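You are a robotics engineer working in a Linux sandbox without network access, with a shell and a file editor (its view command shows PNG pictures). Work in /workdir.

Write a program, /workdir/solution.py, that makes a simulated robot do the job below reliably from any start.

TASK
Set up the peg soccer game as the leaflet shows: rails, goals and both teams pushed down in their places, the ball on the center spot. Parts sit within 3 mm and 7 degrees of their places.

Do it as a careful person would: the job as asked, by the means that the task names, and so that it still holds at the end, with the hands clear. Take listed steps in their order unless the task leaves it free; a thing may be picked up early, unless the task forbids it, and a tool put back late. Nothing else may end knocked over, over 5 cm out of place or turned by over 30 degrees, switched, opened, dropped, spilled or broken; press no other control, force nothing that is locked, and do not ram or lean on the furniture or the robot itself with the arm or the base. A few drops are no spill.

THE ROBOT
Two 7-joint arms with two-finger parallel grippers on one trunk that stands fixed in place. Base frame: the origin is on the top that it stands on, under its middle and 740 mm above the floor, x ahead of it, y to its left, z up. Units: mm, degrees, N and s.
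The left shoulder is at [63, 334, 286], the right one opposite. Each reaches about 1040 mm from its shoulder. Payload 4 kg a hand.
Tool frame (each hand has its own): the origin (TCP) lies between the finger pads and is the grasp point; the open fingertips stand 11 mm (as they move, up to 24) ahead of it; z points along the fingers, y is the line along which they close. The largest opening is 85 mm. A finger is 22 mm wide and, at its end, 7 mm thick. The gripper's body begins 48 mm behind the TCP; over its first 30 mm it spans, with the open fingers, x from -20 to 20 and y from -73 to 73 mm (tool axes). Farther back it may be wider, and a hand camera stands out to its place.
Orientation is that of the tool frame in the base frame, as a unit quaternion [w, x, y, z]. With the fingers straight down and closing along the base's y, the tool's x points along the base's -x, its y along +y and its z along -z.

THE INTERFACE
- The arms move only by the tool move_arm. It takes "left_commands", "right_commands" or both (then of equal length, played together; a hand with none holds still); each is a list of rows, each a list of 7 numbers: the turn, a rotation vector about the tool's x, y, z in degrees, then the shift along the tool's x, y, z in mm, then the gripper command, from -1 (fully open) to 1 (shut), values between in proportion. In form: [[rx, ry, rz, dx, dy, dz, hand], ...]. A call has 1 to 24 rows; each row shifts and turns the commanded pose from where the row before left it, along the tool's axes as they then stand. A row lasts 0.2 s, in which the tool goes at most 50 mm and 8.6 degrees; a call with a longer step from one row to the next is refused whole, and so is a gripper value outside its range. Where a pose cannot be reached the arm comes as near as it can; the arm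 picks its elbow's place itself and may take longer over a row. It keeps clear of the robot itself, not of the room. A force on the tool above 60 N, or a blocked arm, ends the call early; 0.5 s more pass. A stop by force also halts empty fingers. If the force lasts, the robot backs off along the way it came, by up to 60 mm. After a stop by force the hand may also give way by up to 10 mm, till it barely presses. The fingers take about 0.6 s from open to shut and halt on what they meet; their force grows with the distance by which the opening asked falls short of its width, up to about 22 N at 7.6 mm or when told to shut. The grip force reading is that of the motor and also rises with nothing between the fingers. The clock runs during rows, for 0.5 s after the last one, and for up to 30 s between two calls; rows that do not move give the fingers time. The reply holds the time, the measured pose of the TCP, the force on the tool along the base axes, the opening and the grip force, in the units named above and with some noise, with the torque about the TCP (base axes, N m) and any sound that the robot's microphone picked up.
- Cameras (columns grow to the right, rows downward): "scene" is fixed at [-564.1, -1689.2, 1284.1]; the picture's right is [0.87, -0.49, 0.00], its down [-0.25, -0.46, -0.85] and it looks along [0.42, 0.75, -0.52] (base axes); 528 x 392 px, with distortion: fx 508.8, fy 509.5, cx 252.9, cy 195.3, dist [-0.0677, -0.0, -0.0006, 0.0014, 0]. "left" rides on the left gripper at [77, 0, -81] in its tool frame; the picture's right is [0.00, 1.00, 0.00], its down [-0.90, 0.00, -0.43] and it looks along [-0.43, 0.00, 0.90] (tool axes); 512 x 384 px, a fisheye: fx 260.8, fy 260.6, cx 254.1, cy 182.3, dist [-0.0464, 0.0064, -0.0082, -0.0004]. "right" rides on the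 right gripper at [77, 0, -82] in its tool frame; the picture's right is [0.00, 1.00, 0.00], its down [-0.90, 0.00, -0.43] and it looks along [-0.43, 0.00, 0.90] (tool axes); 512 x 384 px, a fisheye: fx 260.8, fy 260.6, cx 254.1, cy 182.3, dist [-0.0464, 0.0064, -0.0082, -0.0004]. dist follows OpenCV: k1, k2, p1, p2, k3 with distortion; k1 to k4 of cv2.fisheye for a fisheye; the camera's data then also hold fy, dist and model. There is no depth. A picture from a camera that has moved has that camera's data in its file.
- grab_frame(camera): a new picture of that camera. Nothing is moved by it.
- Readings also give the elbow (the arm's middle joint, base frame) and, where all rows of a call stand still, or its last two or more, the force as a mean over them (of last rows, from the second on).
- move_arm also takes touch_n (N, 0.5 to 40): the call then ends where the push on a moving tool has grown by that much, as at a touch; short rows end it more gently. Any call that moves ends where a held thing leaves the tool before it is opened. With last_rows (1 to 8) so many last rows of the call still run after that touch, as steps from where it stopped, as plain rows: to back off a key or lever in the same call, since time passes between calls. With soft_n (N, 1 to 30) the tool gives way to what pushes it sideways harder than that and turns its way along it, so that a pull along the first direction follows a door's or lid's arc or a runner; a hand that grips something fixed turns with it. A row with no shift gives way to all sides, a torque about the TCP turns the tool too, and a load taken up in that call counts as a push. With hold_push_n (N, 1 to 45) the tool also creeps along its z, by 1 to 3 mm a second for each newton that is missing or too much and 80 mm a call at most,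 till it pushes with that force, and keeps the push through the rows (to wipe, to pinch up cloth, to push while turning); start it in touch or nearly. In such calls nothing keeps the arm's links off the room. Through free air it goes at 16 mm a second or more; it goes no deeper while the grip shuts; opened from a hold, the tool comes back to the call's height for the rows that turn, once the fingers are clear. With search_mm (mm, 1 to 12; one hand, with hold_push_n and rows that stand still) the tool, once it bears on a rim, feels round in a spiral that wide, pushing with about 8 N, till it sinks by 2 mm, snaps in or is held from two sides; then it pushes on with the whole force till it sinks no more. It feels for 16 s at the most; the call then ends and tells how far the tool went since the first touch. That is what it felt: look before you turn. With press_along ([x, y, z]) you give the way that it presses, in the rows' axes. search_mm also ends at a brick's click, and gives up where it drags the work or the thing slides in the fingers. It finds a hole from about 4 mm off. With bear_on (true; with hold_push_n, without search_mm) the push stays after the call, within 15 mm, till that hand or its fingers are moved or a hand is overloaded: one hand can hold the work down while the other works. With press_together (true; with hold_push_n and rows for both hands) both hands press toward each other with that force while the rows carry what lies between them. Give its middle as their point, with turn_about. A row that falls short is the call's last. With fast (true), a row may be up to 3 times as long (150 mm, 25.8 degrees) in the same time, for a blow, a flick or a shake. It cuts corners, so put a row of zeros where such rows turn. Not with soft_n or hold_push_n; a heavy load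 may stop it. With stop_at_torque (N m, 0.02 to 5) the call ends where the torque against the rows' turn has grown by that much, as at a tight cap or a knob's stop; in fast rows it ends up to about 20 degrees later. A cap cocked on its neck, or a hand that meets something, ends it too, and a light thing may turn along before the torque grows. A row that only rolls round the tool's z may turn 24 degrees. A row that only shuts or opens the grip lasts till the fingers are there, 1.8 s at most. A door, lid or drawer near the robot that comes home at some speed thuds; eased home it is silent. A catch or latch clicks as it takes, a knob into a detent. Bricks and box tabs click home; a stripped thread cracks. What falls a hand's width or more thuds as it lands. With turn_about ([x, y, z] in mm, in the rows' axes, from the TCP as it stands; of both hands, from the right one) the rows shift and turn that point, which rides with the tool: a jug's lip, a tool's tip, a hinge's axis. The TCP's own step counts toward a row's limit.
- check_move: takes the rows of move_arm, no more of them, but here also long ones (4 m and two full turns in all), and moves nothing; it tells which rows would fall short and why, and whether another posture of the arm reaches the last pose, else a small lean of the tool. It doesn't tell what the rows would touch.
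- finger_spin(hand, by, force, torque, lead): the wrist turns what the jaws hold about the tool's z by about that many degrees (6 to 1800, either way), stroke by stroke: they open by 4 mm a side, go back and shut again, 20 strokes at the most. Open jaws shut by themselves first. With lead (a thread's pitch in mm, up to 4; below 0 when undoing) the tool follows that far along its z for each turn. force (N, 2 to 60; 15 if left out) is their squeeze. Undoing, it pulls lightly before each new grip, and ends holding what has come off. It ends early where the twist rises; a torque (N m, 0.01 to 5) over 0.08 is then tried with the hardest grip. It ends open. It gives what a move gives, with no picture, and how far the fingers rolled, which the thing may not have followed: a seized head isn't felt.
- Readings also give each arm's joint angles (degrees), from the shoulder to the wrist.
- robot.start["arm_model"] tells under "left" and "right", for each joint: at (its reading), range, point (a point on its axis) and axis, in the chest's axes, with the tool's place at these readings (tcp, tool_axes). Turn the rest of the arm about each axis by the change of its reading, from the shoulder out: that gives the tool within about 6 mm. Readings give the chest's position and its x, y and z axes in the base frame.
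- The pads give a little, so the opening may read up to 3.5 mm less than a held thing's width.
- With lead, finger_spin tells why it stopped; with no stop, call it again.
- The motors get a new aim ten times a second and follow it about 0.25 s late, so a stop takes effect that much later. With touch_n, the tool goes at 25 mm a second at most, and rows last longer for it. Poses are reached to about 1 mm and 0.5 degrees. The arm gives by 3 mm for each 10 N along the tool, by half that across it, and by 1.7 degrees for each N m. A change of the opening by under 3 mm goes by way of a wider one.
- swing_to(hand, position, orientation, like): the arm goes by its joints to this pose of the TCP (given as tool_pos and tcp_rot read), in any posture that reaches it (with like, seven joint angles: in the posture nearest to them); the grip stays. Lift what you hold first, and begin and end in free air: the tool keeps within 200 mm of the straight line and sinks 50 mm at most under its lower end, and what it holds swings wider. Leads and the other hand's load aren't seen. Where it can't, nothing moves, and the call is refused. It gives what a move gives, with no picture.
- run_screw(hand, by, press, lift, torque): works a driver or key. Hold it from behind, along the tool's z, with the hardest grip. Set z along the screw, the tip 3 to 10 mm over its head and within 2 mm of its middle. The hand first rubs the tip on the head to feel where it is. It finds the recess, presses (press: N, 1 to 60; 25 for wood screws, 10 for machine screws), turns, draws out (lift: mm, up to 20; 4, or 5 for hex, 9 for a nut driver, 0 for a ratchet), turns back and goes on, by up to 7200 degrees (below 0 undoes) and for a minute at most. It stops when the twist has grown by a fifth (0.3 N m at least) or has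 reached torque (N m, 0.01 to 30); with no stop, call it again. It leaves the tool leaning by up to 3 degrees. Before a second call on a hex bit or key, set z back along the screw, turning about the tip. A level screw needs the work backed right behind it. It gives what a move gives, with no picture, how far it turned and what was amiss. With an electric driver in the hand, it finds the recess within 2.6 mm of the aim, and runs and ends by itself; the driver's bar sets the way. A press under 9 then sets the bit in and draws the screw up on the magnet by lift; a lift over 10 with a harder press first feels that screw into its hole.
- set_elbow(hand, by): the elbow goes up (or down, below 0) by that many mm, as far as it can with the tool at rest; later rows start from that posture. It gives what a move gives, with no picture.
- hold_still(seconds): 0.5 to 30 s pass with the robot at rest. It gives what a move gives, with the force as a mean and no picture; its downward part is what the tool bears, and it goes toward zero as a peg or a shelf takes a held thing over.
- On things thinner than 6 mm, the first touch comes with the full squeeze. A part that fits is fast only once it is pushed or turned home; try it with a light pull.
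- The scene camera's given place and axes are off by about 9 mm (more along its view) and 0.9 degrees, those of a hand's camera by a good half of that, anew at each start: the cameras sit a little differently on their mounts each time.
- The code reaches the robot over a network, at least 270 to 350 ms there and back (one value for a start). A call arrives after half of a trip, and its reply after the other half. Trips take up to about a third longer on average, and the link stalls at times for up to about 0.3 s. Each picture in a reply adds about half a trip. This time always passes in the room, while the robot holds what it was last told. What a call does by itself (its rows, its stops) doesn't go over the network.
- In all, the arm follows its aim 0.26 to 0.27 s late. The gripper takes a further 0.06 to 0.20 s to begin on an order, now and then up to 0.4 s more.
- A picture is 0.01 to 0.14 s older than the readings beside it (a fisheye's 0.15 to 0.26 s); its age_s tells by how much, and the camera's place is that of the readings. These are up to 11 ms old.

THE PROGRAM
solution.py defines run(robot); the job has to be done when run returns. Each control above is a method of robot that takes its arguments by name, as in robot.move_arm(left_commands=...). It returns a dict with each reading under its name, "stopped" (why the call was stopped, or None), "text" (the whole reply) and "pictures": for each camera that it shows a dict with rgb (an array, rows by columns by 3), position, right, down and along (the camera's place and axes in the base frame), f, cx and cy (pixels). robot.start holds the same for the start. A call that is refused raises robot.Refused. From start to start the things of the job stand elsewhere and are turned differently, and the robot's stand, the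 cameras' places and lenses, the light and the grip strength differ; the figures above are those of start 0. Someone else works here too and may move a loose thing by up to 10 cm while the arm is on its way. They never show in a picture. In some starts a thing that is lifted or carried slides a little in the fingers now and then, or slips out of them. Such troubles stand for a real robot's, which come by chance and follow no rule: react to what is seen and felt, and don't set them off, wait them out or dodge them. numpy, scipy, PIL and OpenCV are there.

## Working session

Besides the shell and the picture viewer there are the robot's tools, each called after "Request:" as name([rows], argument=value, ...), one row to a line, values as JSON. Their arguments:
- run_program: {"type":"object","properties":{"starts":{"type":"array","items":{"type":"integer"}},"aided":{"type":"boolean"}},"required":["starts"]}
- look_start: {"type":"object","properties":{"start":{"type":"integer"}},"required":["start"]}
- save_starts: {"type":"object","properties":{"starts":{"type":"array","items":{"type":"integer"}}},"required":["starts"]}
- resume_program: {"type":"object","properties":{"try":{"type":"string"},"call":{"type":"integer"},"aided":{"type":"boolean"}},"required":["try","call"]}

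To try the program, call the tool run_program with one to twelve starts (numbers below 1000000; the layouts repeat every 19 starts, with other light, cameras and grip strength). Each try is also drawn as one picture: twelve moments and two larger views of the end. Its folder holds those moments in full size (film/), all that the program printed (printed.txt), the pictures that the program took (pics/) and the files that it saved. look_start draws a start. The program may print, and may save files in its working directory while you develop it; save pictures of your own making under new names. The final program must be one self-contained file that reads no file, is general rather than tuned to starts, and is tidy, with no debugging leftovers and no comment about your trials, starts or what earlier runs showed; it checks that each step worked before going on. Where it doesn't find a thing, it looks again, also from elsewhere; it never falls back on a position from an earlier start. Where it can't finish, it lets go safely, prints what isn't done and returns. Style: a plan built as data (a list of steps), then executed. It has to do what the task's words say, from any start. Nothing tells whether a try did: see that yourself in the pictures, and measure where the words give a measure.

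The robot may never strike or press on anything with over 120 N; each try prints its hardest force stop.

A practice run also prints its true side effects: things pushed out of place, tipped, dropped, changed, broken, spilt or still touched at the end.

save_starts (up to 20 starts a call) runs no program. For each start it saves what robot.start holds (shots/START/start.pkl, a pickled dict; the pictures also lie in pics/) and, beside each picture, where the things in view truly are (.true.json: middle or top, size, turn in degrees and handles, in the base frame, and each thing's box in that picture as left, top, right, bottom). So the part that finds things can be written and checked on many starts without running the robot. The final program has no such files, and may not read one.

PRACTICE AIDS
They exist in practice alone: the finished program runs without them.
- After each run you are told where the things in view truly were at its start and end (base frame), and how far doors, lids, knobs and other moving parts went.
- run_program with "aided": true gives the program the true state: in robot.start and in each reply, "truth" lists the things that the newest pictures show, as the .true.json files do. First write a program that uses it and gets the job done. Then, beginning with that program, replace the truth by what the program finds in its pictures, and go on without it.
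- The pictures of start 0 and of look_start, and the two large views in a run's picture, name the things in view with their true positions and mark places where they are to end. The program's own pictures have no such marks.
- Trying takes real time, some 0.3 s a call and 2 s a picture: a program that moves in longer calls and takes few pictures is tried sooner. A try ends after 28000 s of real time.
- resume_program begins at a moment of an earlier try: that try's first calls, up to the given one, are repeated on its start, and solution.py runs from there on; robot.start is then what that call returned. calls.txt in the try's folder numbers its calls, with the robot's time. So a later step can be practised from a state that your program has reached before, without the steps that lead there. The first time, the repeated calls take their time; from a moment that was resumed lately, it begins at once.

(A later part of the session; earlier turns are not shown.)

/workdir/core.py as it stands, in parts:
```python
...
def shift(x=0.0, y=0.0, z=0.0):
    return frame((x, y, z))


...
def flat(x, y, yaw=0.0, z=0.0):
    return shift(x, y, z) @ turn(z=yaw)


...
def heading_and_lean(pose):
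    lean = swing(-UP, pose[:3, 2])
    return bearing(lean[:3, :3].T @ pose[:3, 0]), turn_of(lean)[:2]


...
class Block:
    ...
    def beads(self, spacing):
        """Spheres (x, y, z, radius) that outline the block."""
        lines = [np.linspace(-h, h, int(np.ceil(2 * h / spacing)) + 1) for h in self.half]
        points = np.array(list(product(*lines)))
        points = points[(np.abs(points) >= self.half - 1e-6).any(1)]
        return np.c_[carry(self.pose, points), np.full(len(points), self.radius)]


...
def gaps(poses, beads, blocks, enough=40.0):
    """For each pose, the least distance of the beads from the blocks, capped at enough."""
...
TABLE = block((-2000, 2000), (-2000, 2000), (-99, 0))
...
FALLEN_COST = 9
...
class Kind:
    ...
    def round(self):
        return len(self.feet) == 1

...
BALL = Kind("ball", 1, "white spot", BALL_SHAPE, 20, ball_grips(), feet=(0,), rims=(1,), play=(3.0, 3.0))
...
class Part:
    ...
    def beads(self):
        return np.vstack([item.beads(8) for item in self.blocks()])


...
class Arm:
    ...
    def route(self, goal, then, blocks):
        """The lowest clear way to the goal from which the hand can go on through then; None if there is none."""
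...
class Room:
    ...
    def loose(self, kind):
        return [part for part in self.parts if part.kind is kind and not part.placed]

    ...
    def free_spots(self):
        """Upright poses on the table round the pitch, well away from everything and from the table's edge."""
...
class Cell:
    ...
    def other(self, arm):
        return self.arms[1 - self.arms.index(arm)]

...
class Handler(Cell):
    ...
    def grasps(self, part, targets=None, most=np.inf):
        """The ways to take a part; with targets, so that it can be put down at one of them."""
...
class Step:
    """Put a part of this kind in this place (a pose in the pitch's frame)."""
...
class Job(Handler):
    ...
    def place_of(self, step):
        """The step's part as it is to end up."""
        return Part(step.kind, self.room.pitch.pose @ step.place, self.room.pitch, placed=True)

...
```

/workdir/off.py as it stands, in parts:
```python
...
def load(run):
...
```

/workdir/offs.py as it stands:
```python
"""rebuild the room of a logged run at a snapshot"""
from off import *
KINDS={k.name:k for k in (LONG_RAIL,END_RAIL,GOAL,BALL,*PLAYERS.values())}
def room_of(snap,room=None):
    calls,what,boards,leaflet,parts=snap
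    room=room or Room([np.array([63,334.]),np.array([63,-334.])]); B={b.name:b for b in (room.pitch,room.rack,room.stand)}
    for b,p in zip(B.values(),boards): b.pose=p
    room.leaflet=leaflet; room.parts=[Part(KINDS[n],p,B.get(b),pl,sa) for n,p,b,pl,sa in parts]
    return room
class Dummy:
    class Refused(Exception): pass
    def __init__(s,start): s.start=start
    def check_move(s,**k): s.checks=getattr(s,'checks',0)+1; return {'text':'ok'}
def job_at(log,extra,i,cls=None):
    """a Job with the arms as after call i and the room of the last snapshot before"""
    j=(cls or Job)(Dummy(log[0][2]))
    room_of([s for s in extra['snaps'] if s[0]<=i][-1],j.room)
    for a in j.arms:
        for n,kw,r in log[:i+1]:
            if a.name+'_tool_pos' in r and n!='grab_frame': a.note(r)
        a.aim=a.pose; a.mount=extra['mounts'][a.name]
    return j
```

View /workdir/v/s.png

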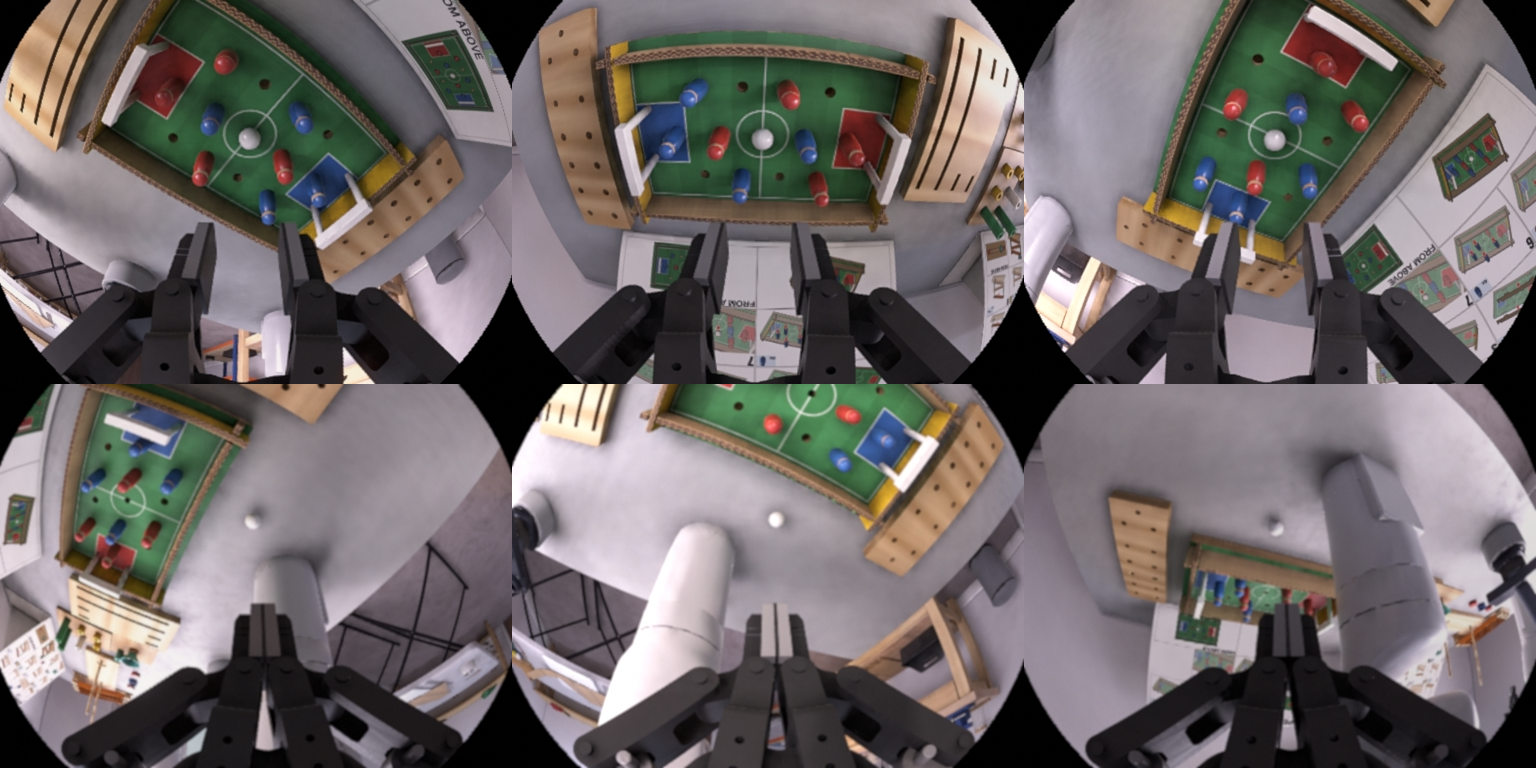

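```bash
cd /workdir; cat > t21.py <<'X'
from offs import *
views,extra,log=load('runs/025_start218'); j=job_at(log,extra,449)
L,R=j.arms; j.active=L
ball=j.room.loose(BALL)[0]; print(ball.middle)
goal=j.place_of(Step('',BALL,flat(0,0,0,17)))
for name,t,most in (('direct',[goal.pose],FALLEN_COST),('aside',j.room.free_spots(),np.inf)):
    ch=sorted(j.grasps(ball,t,most),key=lambda c:c[0]); print(name,len(ch),{a.name:sum(c[1] is a for c in ch) for a in j.arms})
    for c in ch[:4]+[c for c in ch if c[1] is R][:3]:
        blocks=[TABLE]+j.room.blocks()+j.other(c[1]).blocks()
        print('  ',round(c[0],1),c[1].name,c[2][:3,3],heading_and_lean(c[2]),'gap arm',gaps([c[2],c[3][0],shift(z=25)@c[2]],c[1].beads(),j.other(c[1]).blocks()),'room',gaps([c[2]],c[1].beads(),j.room.blocks()), c[1].route(c[2],c[3],blocks) is not None, L.opening)
X
python3 t21.py
```

```text
[ 167.96 -403.97   10.71]
direct 92 {'left': 92, 'right': 0}
   4.9 left [ 168.36 -400.52   78.42] (np.float64(-95.92783977511264), array([-9.93,  1.07])) gap arm [10.87 11.75 10.61] room [15.63] False 15.8
   4.9 left [ 168.77 -396.55   79.23] (np.float64(-95.92472670418768), array([-19.88,   2.1 ])) gap arm [14.8  18.62 14.77] room [8.06] False 15.8
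   5.1 left [ 169.07 -400.68   78.42] (np.float64(-107.92773234840256), array([-9.5 ,  3.11])) gap arm [21.97 23.63 21.13] room [14.99] False 15.8
   5.1 left [ 174.02 -399.6    79.22] (np.float64(36.07448549439132), array([-11.76,  16.2 ])) gap arm [40. 40. 40.] room [33.98] False 15.8
aside 74 {'left': 74, 'right': 0}
   3.6 left [ 168.36 -400.52   78.42] (np.float64(-95.92783977511264), array([-9.93,  1.07])) gap arm [10.87 11.75 10.61] room [15.63] False 15.8
   3.7 left [ 169.07 -400.68   78.42] (np.float64(72.07226765159746), array([-9.5 ,  3.11])) gap arm [21.97 23.63 21.13] room [14.99] False 15.8
   3.8 left [ 169.73 -400.98   78.42] (np.float64(60.07223639278401), array([-8.65,  5.02])) gap arm [31.67 33.98 30.3 ] room [18.22] False 15.8
   3.9 left [ 169.07 -400.68   78.42] (np.float64(-107.92773234840256), array([-9.5 ,  3.11])) gap arm [21.97 23.63 21.13] room [14.99] False 15.8
```

```bash
cd /workdir && ls && cat t21.py && wc -l src/*.py && cat inject.txt
```

```text
__pycache__
build.sh
cam.py
core.py
dev.py
e1.py
e10.py
e11.py
e12.py
e13.py
e14.py
e2.py
e3.py
e4.py
e5.py
e6.py
e7.py
e8.py
e9.py
ed.py
exp.py
exp.txt
fake.py
final.py
inhand.py
inject.txt
kit.py
lint.py
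mont.py
moved.py
off.py
offs.py
pics
runs
shots
showlog.py
solution.py
src
src_014
src_025
start0
summ.py
summ.txt
t10.py
t11.py
t12.py
t13.py
t14.py
t15.py
t16.py
t17.py
t18.py
t19.py
t2.py
t20.py
t21.py
t3.py
t4.py
t5.py
t6.py
t7.py
t8.py
t9.py
t_fallen.py
t_find.py
t_leaf.py
t_leaf2.py
t_pitch.py
t_plan.py
t_plan2.py
t_vol.py
tr.py
tv.sh
v
from offs import *
views,extra,log=load('runs/025_start218'); j=job_at(log,extra,449)
L,R=j.arms; j.active=L
ball=j.room.loose(BALL)[0]; print(ball.middle)
goal=j.place_of(Step('',BALL,flat(0,0,0,17)))
for name,t,most in (('direct',[goal.pose],FALLEN_COST),('aside',j.room.free_spots(),np.inf)):
    ch=sorted(j.grasps(ball,t,most),key=lambda c:c[0]); print(name,len(ch),{a.name:sum(c[1] is a for c in ch) for a in j.arms})
    for c in ch[:4]+[c for c in ch if c[1] is R][:3]:
        blocks=[TABLE]+j.room.blocks()+j.other(c[1]).blocks()
        print('  ',round(c[0],1),c[1].name,c[2][:3,3],heading_and_lean(c[2]),'gap arm',gaps([c[2],c[3][0],shift(z=25)@c[2]],c[1].beads(),j.other(c[1]).blocks()),'room',gaps([c[2]],c[1].beads(),j.room.blocks()), c[1].route(c[2],c[3],blocks) is not None, L.opening)
   244 src/a_base.py
   332 src/b_view.py
   504 src/c_parts.py
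   235 src/d_arm.py
   154 src/e_room.py
   216 src/f_cell.py
   441 src/g_handle.py
   285 src/h_plan.py
    13 src/z_dbg.py
  2424 total
dict()
```

```bash
cd /workdir && cat src/a_base.py src/c_parts.py
```

```text
"""Sets up the peg soccer game as its leaflet shows.

The program finds the pitch, calibrates the hand cameras on its markings, reads the line-up
from the leaflet and finds the parts. It then builds a plan (a list of steps) and executes it.
Each part is measured just before it is gripped, watched while it is carried, felt into its
place with light touches and looked at again afterwards.

Units are mm, degrees and N. Poses are 4 x 4 matrices in the robot's base frame.
"""
from contextlib import suppress
from copy import copy
from dataclasses import dataclass
from functools import lru_cache, partial, reduce
from itertools import islice, product

import cv2
import numpy as np
from scipy import ndimage
from scipy.spatial.transform import Rotation


class Trouble(Exception):
    """A step did not work; the message says why."""


class NoWay(Trouble):
    """A hand cannot get where it is needed."""


class Moved(Trouble):
    """Things are not where they were seen."""


class Lost(Trouble):
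    """A part has left the fingers near this point."""

    def __init__(self, kind, point):
        super().__init__(f"the {kind.name} slipped out of the fingers")
        self.kind, self.point = kind, point


# ---------------------------------------------------------------- poses

def frame(position=(0, 0, 0), axes=None):
    pose = np.eye(4)
    pose[:3, 3] = position
    if axes is not None:
        pose[:3, :3] = axes
    return pose


def shift(x=0.0, y=0.0, z=0.0):
    return frame((x, y, z))


def turn(x=0.0, y=0.0, z=0.0):
    return frame(axes=cv2.Rodrigues(np.radians(np.array([x, y, z], float)))[0])


def flat(x, y, yaw=0.0, z=0.0):
    return shift(x, y, z) @ turn(z=yaw)


def inverse(pose):
    return frame(-pose[:3, :3].T @ pose[:3, 3], pose[:3, :3].T)


def carry(pose, points):
    return np.asarray(points, float) @ pose[:3, :3].T + pose[:3, 3]


def turn_of(pose):
    return Rotation.from_matrix(pose[:3, :3]).as_rotvec(degrees=True)


def blend(a, b, share):
    step = inverse(a) @ b
    return a @ shift(*(share * step[:3, 3])) @ turn(*(share * turn_of(step)))


def norm(vectors):
    return np.sqrt(np.einsum("...i,...i", vectors, vectors))


def unit(vectors):
    vectors = np.asarray(vectors, float)
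    return vectors / (norm(vectors)[..., None] + 1e-12)


def wrap(angle):
    return (angle + 180) % 360 - 180


def bearing(vector):
    return np.degrees(np.arctan2(vector[..., 1], vector[..., 0]))


def circle(count):
    angles = (np.arange(count) + 0.5) * 2 * np.pi / count
    return np.c_[np.cos(angles), np.sin(angles)]


def angle_between(a, b):
    return np.degrees(np.arccos(np.clip(np.sum(unit(a) * unit(b), -1), -1, 1)))


def swing(a, b):
    """The shortest turn that takes direction a to direction b."""
    return turn(*(unit(np.cross(a, b)) * angle_between(a, b)))


UP = np.array([0.0, 0.0, 1.0])
FINGERS_DOWN = turn(x=180)


def hand_pose(position, heading, lean=(0.0, 0.0)):
    """Fingers down with the camera toward heading, then leaned about the base's x and y."""
    return frame(position) @ turn(*lean) @ turn(z=heading) @ FINGERS_DOWN


def backed_off(tools, distance):
    """Tool poses raised by that distance, as steeply as they can be in the plane of their pads."""
    backed = np.array(tools)
    backed[..., :3, 3] += distance * unit(UP - backed[..., 2:3, 1] * backed[..., :3, 1])
    return backed


def heading_and_lean(pose):
    lean = swing(-UP, pose[:3, 2])
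    return bearing(lean[:3, :3].T @ pose[:3, 0]), turn_of(lean)[:2]


# ---------------------------------------------------------------- room taken by things

class Block:
    """A box with rounded edges; with two half sizes of zero it is a rod."""

    def __init__(self, pose, half, radius=0.0):
        self.pose, self.half, self.radius = pose, np.array(half, float), radius

    def local(self, points):
        """The points' x, y and z along the block's axes."""
        points = (points - self.pose[:3, 3]) @ self.pose[:3, :3]
        return points[..., 0], points[..., 1], points[..., 2]

    def at(self, pose):
        return Block(pose @ self.pose, self.half, self.radius)

    def distance(self, points):
        beyond = [np.abs(along) - half for along, half in zip(self.local(points), self.half)]
        outside = np.sqrt(sum(np.maximum(b, 0) ** 2 for b in beyond))
        return outside + np.minimum(reduce(np.maximum, beyond), 0) - self.radius

    def hides(self, points, eye, margin=0.0):
        """Which points have the block between them and the eye."""
        enter, leave = 0.0, 1.0
        for start, end, half in zip(self.local(points), self.local(eye), self.half + 0.85 * self.radius + margin):
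            way = end - start + 1e-7
            first, second = (-half - start) / way, (half - start) / way
            enter, leave = np.maximum(enter, np.minimum(first, second)), np.minimum(leave, np.maximum(first, second))
        return enter < leave

    def pieces(self, length):
        """The corners of the pieces that the block gives when it is cut to this length."""
        cuts = [np.linspace(-h, h, int(2 * h / length) + 2) for h in self.half + self.radius]
        return [carry(self.pose, list(product(*spans))) for spans in product(*[zip(c, c[1:]) for c in cuts])]

    def beads(self, spacing):
        """Spheres (x, y, z, radius) that outline the block."""
        lines = [np.linspace(-h, h, int(np.ceil(2 * h / spacing)) + 1) for h in self.half]
        points = np.array(list(product(*lines)))
        points = points[(np.abs(points) >= self.half - 1e-6).any(1)]
        return np.c_[carry(self.pose, points), np.full(len(points), self.radius)]


def block(xs, ys, zs, radius=0.0):
    spans = np.array([xs, ys, zs], float)
    return Block(frame(spans.mean(1)), np.abs(spans[:, 1] - spans[:, 0]) / 2, radius)


def rod(a, b, radius):
    a, b = np.array(a, float), np.array(b, float)
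    return Block(frame((a + b) / 2) @ swing(UP, b - a), (0, 0, norm(b - a) / 2), radius)


def hidden(points, eye, blocks):
    return reduce(np.logical_or, [item.hides(points, eye) for item in blocks], np.zeros(points.shape[:-1], bool))


def gaps(poses, beads, blocks, enough=40.0):
    """For each pose, the least distance of the beads from the blocks, capped at enough."""
    poses = np.asarray(poses)
    least = np.full(len(poses), enough)
    frames, sizes = np.array([item.pose for item in blocks]), np.array([item.half + item.radius for item in blocks])
    for group in np.array_split(beads[np.argsort(beads[:, 2])], 1 + len(beads) // 150):
        points = group[:, :3] @ poses[:, :3, :3].transpose(0, 2, 1) + poses[:, None, :3, 3]
        span = (norm(group[:, :3] - group[:, :3].mean(0)) + group[:, 3]).max()
        middles = (points.mean(1) - frames[:, None, :3, 3]) @ frames[:, :3, :3]
        nearest = norm(np.maximum(np.abs(middles) - sizes[:, None], 0)) - span
        for k in np.flatnonzero((nearest < least).any(1)):
            near = nearest[k] < least
            least[near] = np.minimum(least[near], (blocks[k].distance(points[near]) - group[:, 3]).min(1))
    return least


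# ---------------------------------------------------------------- the robot's shape

FULL_OPENING = 85.0
UPPER_ARM, FOREARM, HAND_LENGTH = 420.8, 314.4, 309.5
CAMERA_MOUNT = shift(76.9, 0, -81.4) @ turn(y=-25.5) @ turn(z=90)
MAST = [rod((0, 0, -40), (0, 0, 10), 60), block((-130, 70), (-28, 28), (60, 108)),
        rod((0, 0, 100), (-170, 0, 750), 22)]


def fingertip(opening):
    """How far the fingertips stand ahead of the TCP."""
    return 24.5 - 13.2 * (max(opening, 0.0) / FULL_OPENING) ** 2.6


def finger_blocks(opening):
    tip, face = fingertip(opening), opening / 2
    blocks = []
    for side in (-1, 1):
        blocks += [
            block((-10, 10), (side * (face + 1), side * (face + 6.5)), (tip - 38, tip - 1), 1),
            block((-7, 7), (side * (face + 8), side * (face + 13.5)), (tip - 42, tip - 7), 1),
            block((-8, 8), (side * (face + 6), side * (face + 24)), (tip - 50, tip - 48), 6),
            rod((-6, side * (face + 23), tip - 50), (-6, side * (55 + opening / 12), tip - 94), 8),
            rod((6, side * (face + 23), tip - 50), (6, side * (55 + opening / 12), tip - 94), 8),
            rod((-12, side * (face + 8), tip - 56), (-12, side * 14, -68), 8),
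            rod((12, side * (face + 8), tip - 56), (12, side * 14, -68), 8)]
    return blocks + [block((-10, 10), (-16, 16), (-80, -58), 10)]


def hand_blocks(opening):
    return finger_blocks(opening) + [
        rod((0, 0, -118), (0, 0, -150), 42), rod((0, 0, -170), (0, 0, -310), 47),
        block((-48, -42), (-8, 8), (-118, -89), 10), block((72, 90), (-6, 6), (-108, -90), 11),
        rod((40, 0, -125), (70, 0, -108), 10), block((45, 62), (-22, 22), (-170, -150), 26)]


@lru_cache(maxsize=None)
def hand_beads(opening):
    return np.vstack([item.beads(item.radius + 7 * (item.radius < 9)) for item in hand_blocks(opening)])


# ---------------------------------------------------------------- shapes and their outlines

def cuboid(xs, ys, zs):
    return np.array(list(product(xs, ys, zs)), float)


def turned(profile, x=0.0):
    """Points on a round, upright piece, from pairs of radius and height."""
    return np.array([(x + r * c, r * s, z) for r, z in profile for c, s in circle(28)])


def sphere(radius, height):
    return turned([(radius * np.sin(a), height - radius * np.cos(a)) for a in np.linspace(0.05, 3.09, 15)])


@dataclass(eq=False)
class Shape:
    """Convex pieces (points, colours) for the eye, and blocks for the hands to avoid."""
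    pieces: list
    blocks: list

    def __post_init__(self):
        self.points = np.vstack([points for points, _ in self.pieces])
        self.middle = (self.points.min(0) + self.points.max(0)) / 2
        self.size = np.ptp(self.points, axis=0)
        self.colours = sorted({colour for _, colours in self.pieces for colour in colours})

    def inside(self):
        """Points along the middles of its main blocks."""
        return np.vstack([carry(item.pose, np.outer((-0.7, 0, 0.7), item.half == item.half.max()) * item.half)
                          for item in self.blocks[:3]])

    def face(self, side, colour):
        """The face of a flat shape on this side of its y."""
        return Shape([(points[points[:, 1] * side > 0], [colour]) for points, _ in self.pieces], [])

    def outline(self, eye, spacing):
        """Silhouette points, an angle of spacing apart, their tangents, normals and colour flags."""
        axes = swing(UP, unit(self.points - eye).mean(0))[:3, :3]
        hulls, found = [], []
        for piece, _ in self.pieces:
            local = (piece - eye) @ axes
            order = cv2.convexHull((1000 * local[:, :2] / np.maximum(local[:, 2:], 1)).astype(np.float32),
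                                   returnPoints=False)[:, 0]
            corners = piece[np.append(order, order[0])]
            normals = unit(np.cross(corners[:-1] - eye, corners[1:] - eye))
            hulls.append((corners, normals * -np.sign(np.sum(normals @ (piece.mean(0) - eye)))))
        for (corners, normals), (_, colours) in zip(hulls, self.pieces):
            arc = np.append(0, np.cumsum(norm(np.diff(unit(corners - eye), axis=0))))
            steps = np.arange(spacing / 2, arc[-1], spacing)
            side = np.searchsorted(arc, steps) - 1
            points = np.stack([np.interp(steps, arc, corners[:, k]) for k in range(3)], 1)
            probes = unit(points - eye) + 0.004 * normals[side]
            free = np.all([(probes @ other.T).max(1) > 0 for _, other in hulls], 0)
            flags = np.tile([colour in colours for colour in self.colours], (len(points), 1))
            found.append(np.hstack([points, np.cross(unit(points - eye), normals[side]), normals[side], flags])[free])
        return np.hsplit(np.vstack(found), [3, 6, 9])

    def matcher(self, blocks=(), held=False, glare=False):
        """A function that finds this shape's edges in a view, where the blocks do not hide them.

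        held: the shape is in the camera's own hand; glare: overexposed pixels may belong to it."""
        in_front = {}

        def match(view, pose, reach):
            if view not in in_front:
                in_front[view] = [item for item in blocks
                                  if item.hides(carry(pose, self.middle), view.eye, norm(self.size) / 2 + 15)]
            spacing = max(2.0, self.size.max() / 50) / norm(view.eye - pose[:3, 3])
            points, tangents, outward, flags = self.outline(carry(inverse(pose), view.eye), spacing)
            placed, axes = carry(pose, points), pose[:3, :3].T
            pixels, normals, offsets, colours, seen = profiles(view, placed, tangents @ axes, outward @ axes, reach)
            if held:
                seen = (np.abs(pixels - view.centre) < (200, 160)).all(1) & view.sees(pixels + 4 * normals)
            seen &= ~hidden(placed, view.eye, in_front[view])
            own = np.max([np.where(flags[:, [k]], colour_score(colours, colour), -1)
                          for k, colour in enumerate(self.colours)], 0)
            own = np.where(glare & (colours[..., 0] > view.full_red), np.maximum(own, 0), own)
            inside, outside = np.maximum(beside(own, -1.5), beside(own, -2.5)), beside(own, 2.5)
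            strength = norm(beside(colours, 1) - beside(colours, -1))
            preference = np.clip(inside + 0.7, 0.01, 1) * (2 - outside) * np.exp(-0.7 * (offsets / reach) ** 2)
            where, column, found = peak_offsets(strength, offsets, preference)
            rows = np.arange(len(points))
            found &= seen & ((inside[rows, column] > -0.5) | held) & (strength[rows, column] > 11)
            return Matches(view, points[found], (pixels + where[:, None] * normals)[found], normals[found], seen.sum())

        return match


# ---------------------------------------------------------------- the kit

def player_shape(colour):
    return Shape([(turned([(4, 0), (5, 1), (5, 11)]), ["wood"]), (turned([(9, 11), (9, 37), (5.5, 41)]), [colour]),
                  (sphere(7.3, 47), [colour, "wood"])],
                 [rod((0, 0, 17), (0, 0, 34), 9.5), rod((0, 0, 5), (0, 0, 12), 5), rod((0, 0, 46), (0, 0, 47), 7.5)])


def rail_shape(pieces, colours):
    return Shape([(cuboid(xs, (-3, 3), zs), colours) for xs, zs in pieces],
                 [block(xs, (-3, 3), zs) for xs, zs in pieces])


def board_shape(x, y, top):
    return Shape([(cuboid((-x, x), (-y, y), (0, top)), ["wood"])], [block((-x, x), (-y, y), (0, top))])


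LONG_RAIL_SHAPE = rail_shape([((-130.5, 130.5), (11, 43)), ((-150, 150), (11, 27)), ((-150, -137.5), (11, 43)),
                              ((137.5, 150), (11, 43)), ((-99, -71), (0, 12)), ((71, 99), (0, 12))], ["wood"])
END_RAIL_SHAPE = rail_shape([((-81.5, 81.5), (0, 32)), ((-100, 100), (16, 32)), ((-100, -88.5), (0, 32)),
                             ((88.5, 100), (0, 32))], ["wood", "yellow"])
GOAL_SHAPE = Shape([(points, ["plain"]) for points in (
    cuboid((-34, 34), (-5, 5), (60, 72)), turned([(4, 0), (4, 61)], -28), turned([(4, 0), (4, 61)], 28))],
< truncated lines 359-452 >
...eturn max(self.rims)

    def from_rim(self, height):
        return min(abs(height - rim) for rim in self.rims)

    @property
    def round(self):
        return len(self.feet) == 1

    @property
    def spins(self):
        """The turns that leave the part looking the same."""
        return [turn(z=angle) for angle in range(0, 360, 12 if self.round else 180)]


LONG_RAIL = Kind("long rail", 2, "wood", LONG_RAIL_SHAPE, 6, rail_grips(43, 21, (115, 135)),
                 feet=(-85, 85), rims=(11,), play=(1.6, 0.6))
END_RAIL = Kind("end rail", 2, "yellow", END_RAIL_SHAPE, 6, rail_grips(32, 16, (68, 89)),
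                feet=(-85, 85), rims=(32, 15.5), play=(1.4, 1.2))
GOAL = Kind("goal", 2, "plain", GOAL_SHAPE, 10, goal_grips(), feet=(-28, 28), rims=(12,), play=(1.0, 1.0))
PLAYERS = {team: Kind(team + " player", 4, team, player_shape(team), 18, player_grips(),
                      feet=(0,), rims=(11,), play=(1.1, 1.1)) for team in KEEPER_HOLES}
BALL = Kind("ball", 1, "white spot", BALL_SHAPE, 20, ball_grips(), feet=(0,), rims=(1,), play=(3.0, 3.0))
RAILS, SMALL_PARTS = [LONG_RAIL, END_RAIL], [*PLAYERS.values(), BALL]
PITCH_SLOTS = {LONG_RAIL: [flat(85, 0, 90, 7), flat(-85, 0, 90, 7)],
               END_RAIL: [shift(0, 134, 18), shift(0, -134, 18)], GOAL: [shift(0, 115, 6), shift(0, -115, 6)]}
RACK_SLOTS = {END_RAIL: [shift(0, -51, 4), shift(0, -17, 4)], LONG_RAIL: [shift(0, 17, 5), shift(0, 51, 5)]}
STAND_SLOTS = {GOAL: [shift(x, y, 4) for x in (-75, 75) for y in (-24, 24)]}


@dataclass(eq=False)
class Board:
    """The pitch, the rack or the team stand."""
    name: str
    shape: Shape
    marks: list
    slots: dict
    pose: np.ndarray = None

    def block(self):
        return self.shape.blocks[0].at(self.pose)


@dataclass(eq=False)
class Part:
    """A part where it rests; one that sits in a board moves along with it."""
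    kind: Kind
    pose: np.ndarray
    board: Board = None
    placed: bool = False
    set_aside: bool = False
    support: float = 1.0

    @property
    def upright(self):
        return angle_between(self.pose[:3, 2], UP) < 3

    @property
    def middle(self):
        return carry(self.pose, self.kind.shape.middle)

    @property
    def core(self):
        """The middle of its main piece."""
        return self.blocks()[0].pose[:3, 3]

    def stands_at(self, pose):
        return (self.upright and norm(self.middle - carry(pose, self.kind.shape.middle)) < 2.5
                and (self.kind.round or abs(self.pose[:3, 0] @ pose[:3, 0]) > np.cos(np.radians(1.5))))

    def blocks(self):
        return [item.at(self.pose) for item in self.kind.shape.blocks]

    def beads(self):
        return np.vstack([item.beads(8) for item in self.blocks()])


# ---------------------------------------------------------------- finding things

def views_of(views, point, blocks=(), count=4):
    """The nearest views that show the point."""
    nearest = sorted(views, key=lambda view: norm(view.eye - point))
    showing = (view for view in nearest if view.sees(view.project(point)) and not hidden(point, view.eye, blocks))
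    return list(islice(showing, count))


def peaks(values, grid, least, apart=5):
    values = cv2.GaussianBlur(values.astype(np.float32), (0, 0), 1)
    spots = np.argwhere((values >= ndimage.maximum_filter(values, apart)) & (values > least))
    return [grid[tuple(spot)] for spot in sorted(spots, key=lambda spot: -values[tuple(spot)])]


def floor_under(point, boards):
    """The height of the table or board at this point."""
    tops = [2 * item.half[2] for item in boards if item.distance(np.array([point[0], point[1], 8.0])) < 0]
    return max(tops, default=0.0)


def fit_player(kind, views, spot, boards, blocks):
    """Tries the ways in which a player can rest near the spot."""
    cube = table_grid(spot, 30, 3)[:, :, None] + np.arange(3, 76, 3)[:, None] * UP
    labels, count = ndimage.label(mean_score(views, kind.colour, cube) > 0.5)
    blobs = [cube[labels == k + 1] for k in range(count)] or [spot[None]]
    blob = min(blobs, key=lambda points: norm(points - spot).min() - len(points) ** (1 / 3))
    floor, match = floor_under(blob.mean(0), boards), kind.shape.matcher(blocks)

    def resting(height, tilt=0, yaw=0):
        x, y, _ = np.average(blob, 0, 1 / (1 + (blob[:, 2] - height) ** 4 / 200))
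        return flat(x, y, yaw, height) @ turn(y=tilt) @ shift(z=-25)

    fits = [refine(match, views, resting(z + 25), ON_TABLE) for z in ((floor, floor - 11) if floor else (0,))]
    if max(fit.share for fit in fits) < 0.68:
        for tilt, height, freedom, penalty in ((90, floor + 9, ON_TABLE, 0.02),
                                               (50, floor + 19, (about((0, 0, 27)), (6, 6, 6, 15, 15, 1)), 0.08)):
            starts = [resting(height, tilt, yaw) for yaw in range(0, 360, 30)]
            rough = max((refine(match, views[:3], pose, freedom, (7, 4)) for pose in starts), key=lambda fit: fit.share)
            fits.append(refine(match, views, rough.pose, freedom))
            fits[-1].share -= penalty
    return max(fits, key=lambda fit: fit.share)


def fit_ball(kind, views, spot, boards, blocks):
    """Fits the ball's outline, and counts the fit only as far as all around it is darker."""
    pose = flat(*spot[:2], z=floor_under(spot, boards))
    fit = refine(kind.shape.matcher(blocks), views, pose, (about((0, 0, 10)), (8, 8, 0.5, 1, 1, 1)))
    centre, darker = carry(fit.pose, (0, 0, 10)), []
    for view in views:
        rim = carry(fit.pose, kind.shape.outline(carry(inverse(fit.pose), view.eye), 0.01)[0])
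        inside, around = (view.sample(view.white, view.project(centre + k * (rim - centre))) for k in (0.5, 1.45))
        darker.append(np.mean(around < 0.9 * np.percentile(inside, 75)))
    fit.share *= np.median(darker) ** 2
    return fit


def find_small_parts(views, centre, reach, boards, blocks):
    """The players and balls within reach of the centre."""
    grid = table_grid(centre, reach, 4.0)
    tall = [item for item in blocks if item.half.max() + item.radius > 45 and item not in boards]
    weights = [np.clip(350 / norm(grid - view.eye), 0, 1) ** 3
               * ~hidden(grid + 30 * UP, view.eye, tall) for view in views]
    found = []
    for kind in SMALL_PARTS:
        heights = np.array((10, 27) if kind is BALL else (9, 30, 48))
        layers = np.array([mean_score(views, kind.colour, grid + z * UP, weights) for z in heights])
        spots = grid + heights[layers.argmax(0)][..., None] * UP
        for spot in peaks(layers.max(0), spots, -0.1 if kind is BALL else 0.1):
            taken = blocks + [item for part in found for item in part.blocks()]
            near = [] if any(item.distance(spot) < 3 for item in taken) else views_of(views, spot + 6 * UP, taken)
            if not near:
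                continue
            fit = (fit_ball if kind is BALL else fit_player)(kind, near, spot, boards, taken)
            part = Part(kind, fit.pose, support=fit.share)
            apart = all(item.distance(part.middle) > 5 for item in taken)
            if apart and fit.share > (0.55 if kind is BALL else 0.45) and fit.hits > 20:
                found.append(part)
    return found


CELL = np.array([4.0, 4.0, 6.0])


def edge_volume(colour, views, centre, cells, boards):
    """How clearly the views show an edge of this colour in each cell over the table, from 0 to 6.

    Indexed by the edge's direction (in steps of 30 degrees; a seventh entry is for the colour alone), height, x, y."""
    grid = table_grid(centre, cells * CELL[0], CELL[0])
    normals = np.float32(circle(12)[:6] @ turn(z=-75)[:2, :2])
    volume = np.zeros((7, 40, *grid.shape[:2]), np.uint8)
    for level in range(16):
        points = grid + (level + 0.5) * CELL[2] * UP
        total, count = 0.0, 0.7
        for view in views:
            pixels = np.float32(view.project(points))
            colours = view.sample(view.rgb, cv2.resize(pixels, None, fx=2, fy=2))
            own = np.maximum(colour_score(colours, colour), 0)
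            slopes = np.gradient(np.log(colours + 40), axis=(0, 1))
            across = np.dstack([norm(x * slopes[0] + y * slopes[1]) for x, y in normals])
            edges = (across - 1.5 * np.roll(across, 3, 2)) * cv2.dilate(own, np.ones((3, 3)))[..., None]
            edges = np.clip(cv2.dilate(edges, np.ones((4, 4))) / 0.07, 0, 1)
            seen = (view.sees(pixels) & ~hidden(points, view.eye, boards))[..., None]
            total, count = total + seen * np.dstack([edges, own])[1::2, 1::2], count + seen
        volume[:, level] = np.moveaxis(np.round(7 * (total / count) ** 1.5), 2, 0)
    return np.minimum(volume, 6)


def search_fallen(kind, views, centre, reach, boards):
    """Tries a rail's or a goal's outline at all places and turns near the centre; gives the likeliest poses."""
    shape = kind.shape
    outline, tangents = shape.outline(shape.middle + (0, 1e4, 0), 1e-4)[:2]
    chosen = np.linspace(0, len(outline) - 1, 32).astype(int)
    inside = shape.inside()
    marks = (np.vstack([outline[chosen], inside]) - shape.middle) * (1, 0, 1)
    margin, half = int(norm(marks).max() / CELL[0]) + 1, int(reach / CELL[0])
    volume = edge_volume(kind.colour, views, centre, half + margin, boards)
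    slopes = [np.degrees(np.arcsin(rise)) for rise in np.arange(-72, 73, 18) / shape.size[0] if abs(rise) < 0.7]
    turns = [turn(z=yaw) @ turn(y=slope) @ turn(x=lean) for yaw in np.linspace(0, 360, 4 * margin, False)
             for slope in slopes for lean in np.linspace(0, 180, 7 if shape.size[2] < 50 else 11)]
    size = 2 * half + 1
    best, found = np.zeros((size, size), np.uint8), np.zeros((size, size, 2), int)
    for index, rotation in enumerate(turns):
        offsets = np.round(carry(rotation, marks) / CELL).astype(int)
        lowest = offsets[:, 2].min()
        directions = [*np.round(bearing(carry(rotation, tangents[chosen])) / 30).astype(int) % 6, *[6] * len(inside)]
        total = np.zeros((9, size, size), np.uint8)
        for direction, (i, j, k) in zip(directions, (offsets + (margin, margin, -lowest)).tolist()):
            total += volume[direction, k:k + 9, i:i + size, j:j + size]
        better = total.max(0) > best
        best[better] = total[:, better].max(0)
        found[better, 0], found[better, 1] = index, total[:, better].argmax(0) - lowest
    poses = []
    for _ in range(10):
        i, j = np.unravel_index(best.argmax(), best.shape)
        best[max(i - 3, 0):i + 4, max(j - 3, 0):j + 4] = 0
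        middle = np.array([i - half, j - half, found[i, j, 1] + 0.5]) * CELL + (*centre[:2], 0)
        poses.append(shift(*middle) @ turns[found[i, j, 0]] @ shift(*-shape.middle))
    return poses


def fit_fallen(kind, views, starts, boards, slots):
    """The best fit of a rail or a goal near any of the starts or slots; only at a slot can it be sunk in a board."""
    match = kind.shape.matcher(boards)
    centre = kind.shape.middle if kind is GOAL else kind.shape.blocks[0].pose[:3, 3]
    pivot, beads = about(centre), Part(kind, np.eye(4)).beads()
    hollows = [item.at(slot) for slot in slots for item in kind.shape.blocks]

    def fitted(pose, freedom, bonus):
        fit = refine(match, views, pose, freedom)
        points = carry(fit.pose, beads[:, :3])
        sunk = beads[:, 3] - np.min([item.distance(points) for item in [TABLE, *boards]], 0)
        sunk = np.min([sunk, *(item.distance(points) + beads[:, 3] for item in hollows)], 0).max()
        colour = mean_score(views, kind.colour, carry(fit.pose, kind.shape.inside())).mean()
        fit.share *= fit.hits / (fit.hits + 30)
        fit.share += bonus + 0.1 * min(colour - 0.5, 0) - 0.04 * np.clip(sunk - 2, 0, 8)
        return fit

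    def best_near(poses):
        """Fits each pose freely, and also as lying flat and as standing on its edge."""
        fits = []
        for pose in poses:
            point, level = carry(pose, centre), swing(pose[:3, 1], np.copysign(UP, pose[2, 1])) @ pose
            lying = frame((*point[:2], floor_under(point, boards) + kind.width / 2), level[:3, :3]) @ shift(*-centre)
            fits += [fitted(pose, (pivot, (6, 6, 6, 15, 6, 6)), 0.0), fitted(lying, ON_TABLE, 0.03)]
            if abs(pose[2, 2]) > 0.9:
                erect = swing(pose[:3, 2], np.copysign(UP, pose[2, 2])) @ pose
                upright = frame(point, erect[:3, :3]) @ shift(*-centre)
                fits.append(fitted(upright, (pivot, (6, 6, 6, 0.2, 6, 6)), 0.03))
        return max(fits, key=lambda fit: fit.share)

    best = best_near([pivot(pose, (0, 0, 0, flip, 0, 0)) for pose in starts for flip in (0, 180)] + slots)
    changes = [(0, 0), (-9, 0), (9, 0), (-20, 0), (20, 0), (0, -25), (0, 25), (0, 180)]
    for _ in range(4):
        fit = best_near([pivot(best.pose, (x, 0, 0, lean, 0, 0)) for x, lean in changes])
        if fit.share < best.share + 0.005:
            break
        best = fit
    return best


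# ---------------------------------------------------------------- the leaflet

SHEET = turn(y=-60)
DIAGRAM_ON_SHEET = SHEET @ shift(51.5, -100.3)
DIAGRAM_SCALE = 0.344
LEAFLET_BLOCKS = [block((0, 309), (-211, 211), (-100, 0)).at(SHEET), block((110, 197), (-211, 211), (0, 190))]
WALL_BLOCKS = [block((200, 900), (-2000, 2000), (0, 2000)), block((150, 200), (120, 2000), (330, 450))]


def on_diagram(x, y):
    """Where a point of the pitch is drawn in the view from above, in the leaflet's frame."""
    return carry(DIAGRAM_ON_SHEET, (DIAGRAM_SCALE * x, DIAGRAM_SCALE * y, 0))


def find_leaflet(views, pitch):
    """Finds the leaflet by its view from above; gives the Fit."""
    centre = on_diagram(0, 0) * (1, 1, 0)
    marks = [(*(on_diagram(x, y) - centre).round(1), colour, weight) for x, y, _, colour, weight in PITCH_MARKS]
    pose = search(views, marks, pitch[:2, 3] + (200, -60), 200, range(-20, 21, 4), 3.0)[1] @ shift(*-centre)
    corners = np.array([on_diagram(x, y) for x, y in product((-100, 100), (-150, 150))])
    diagram = Shape([(corners, ["green"])], [])
    return refine(diagram.matcher(), views_of(views, carry(pose, on_diagram(0, 0)), count=5), pose, ON_TABLE)


def read_line_up(views, leaflet):
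    """The holes of each team, goalkeeper first, as the view from above shows them; None if unclear."""
    views = views_of(views, carry(leaflet, on_diagram(0, 0)), count=3)
    if not views:
        return None
    dots = np.array([[on_diagram(*(hole + 4 * way)) for way in circle(6)] for hole in np.array(FIELD_HOLES)])
    colours = np.mean([view.sample(view.rgb, view.project(carry(leaflet, dots))) for view in views], (0, 2))
    line_up = {}
    for team, channel in (("red", 0), ("blue", 2)):
        shares = colours[:, channel] / colours.sum(1)
        order = np.argsort(-shares)
        if shares[order[2]] - shares[order[3]] < 0.04:
            return None
        line_up[team] = [KEEPER_HOLES[team]] + [FIELD_HOLES[k] for k in sorted(order[:3])]
    return line_up
```

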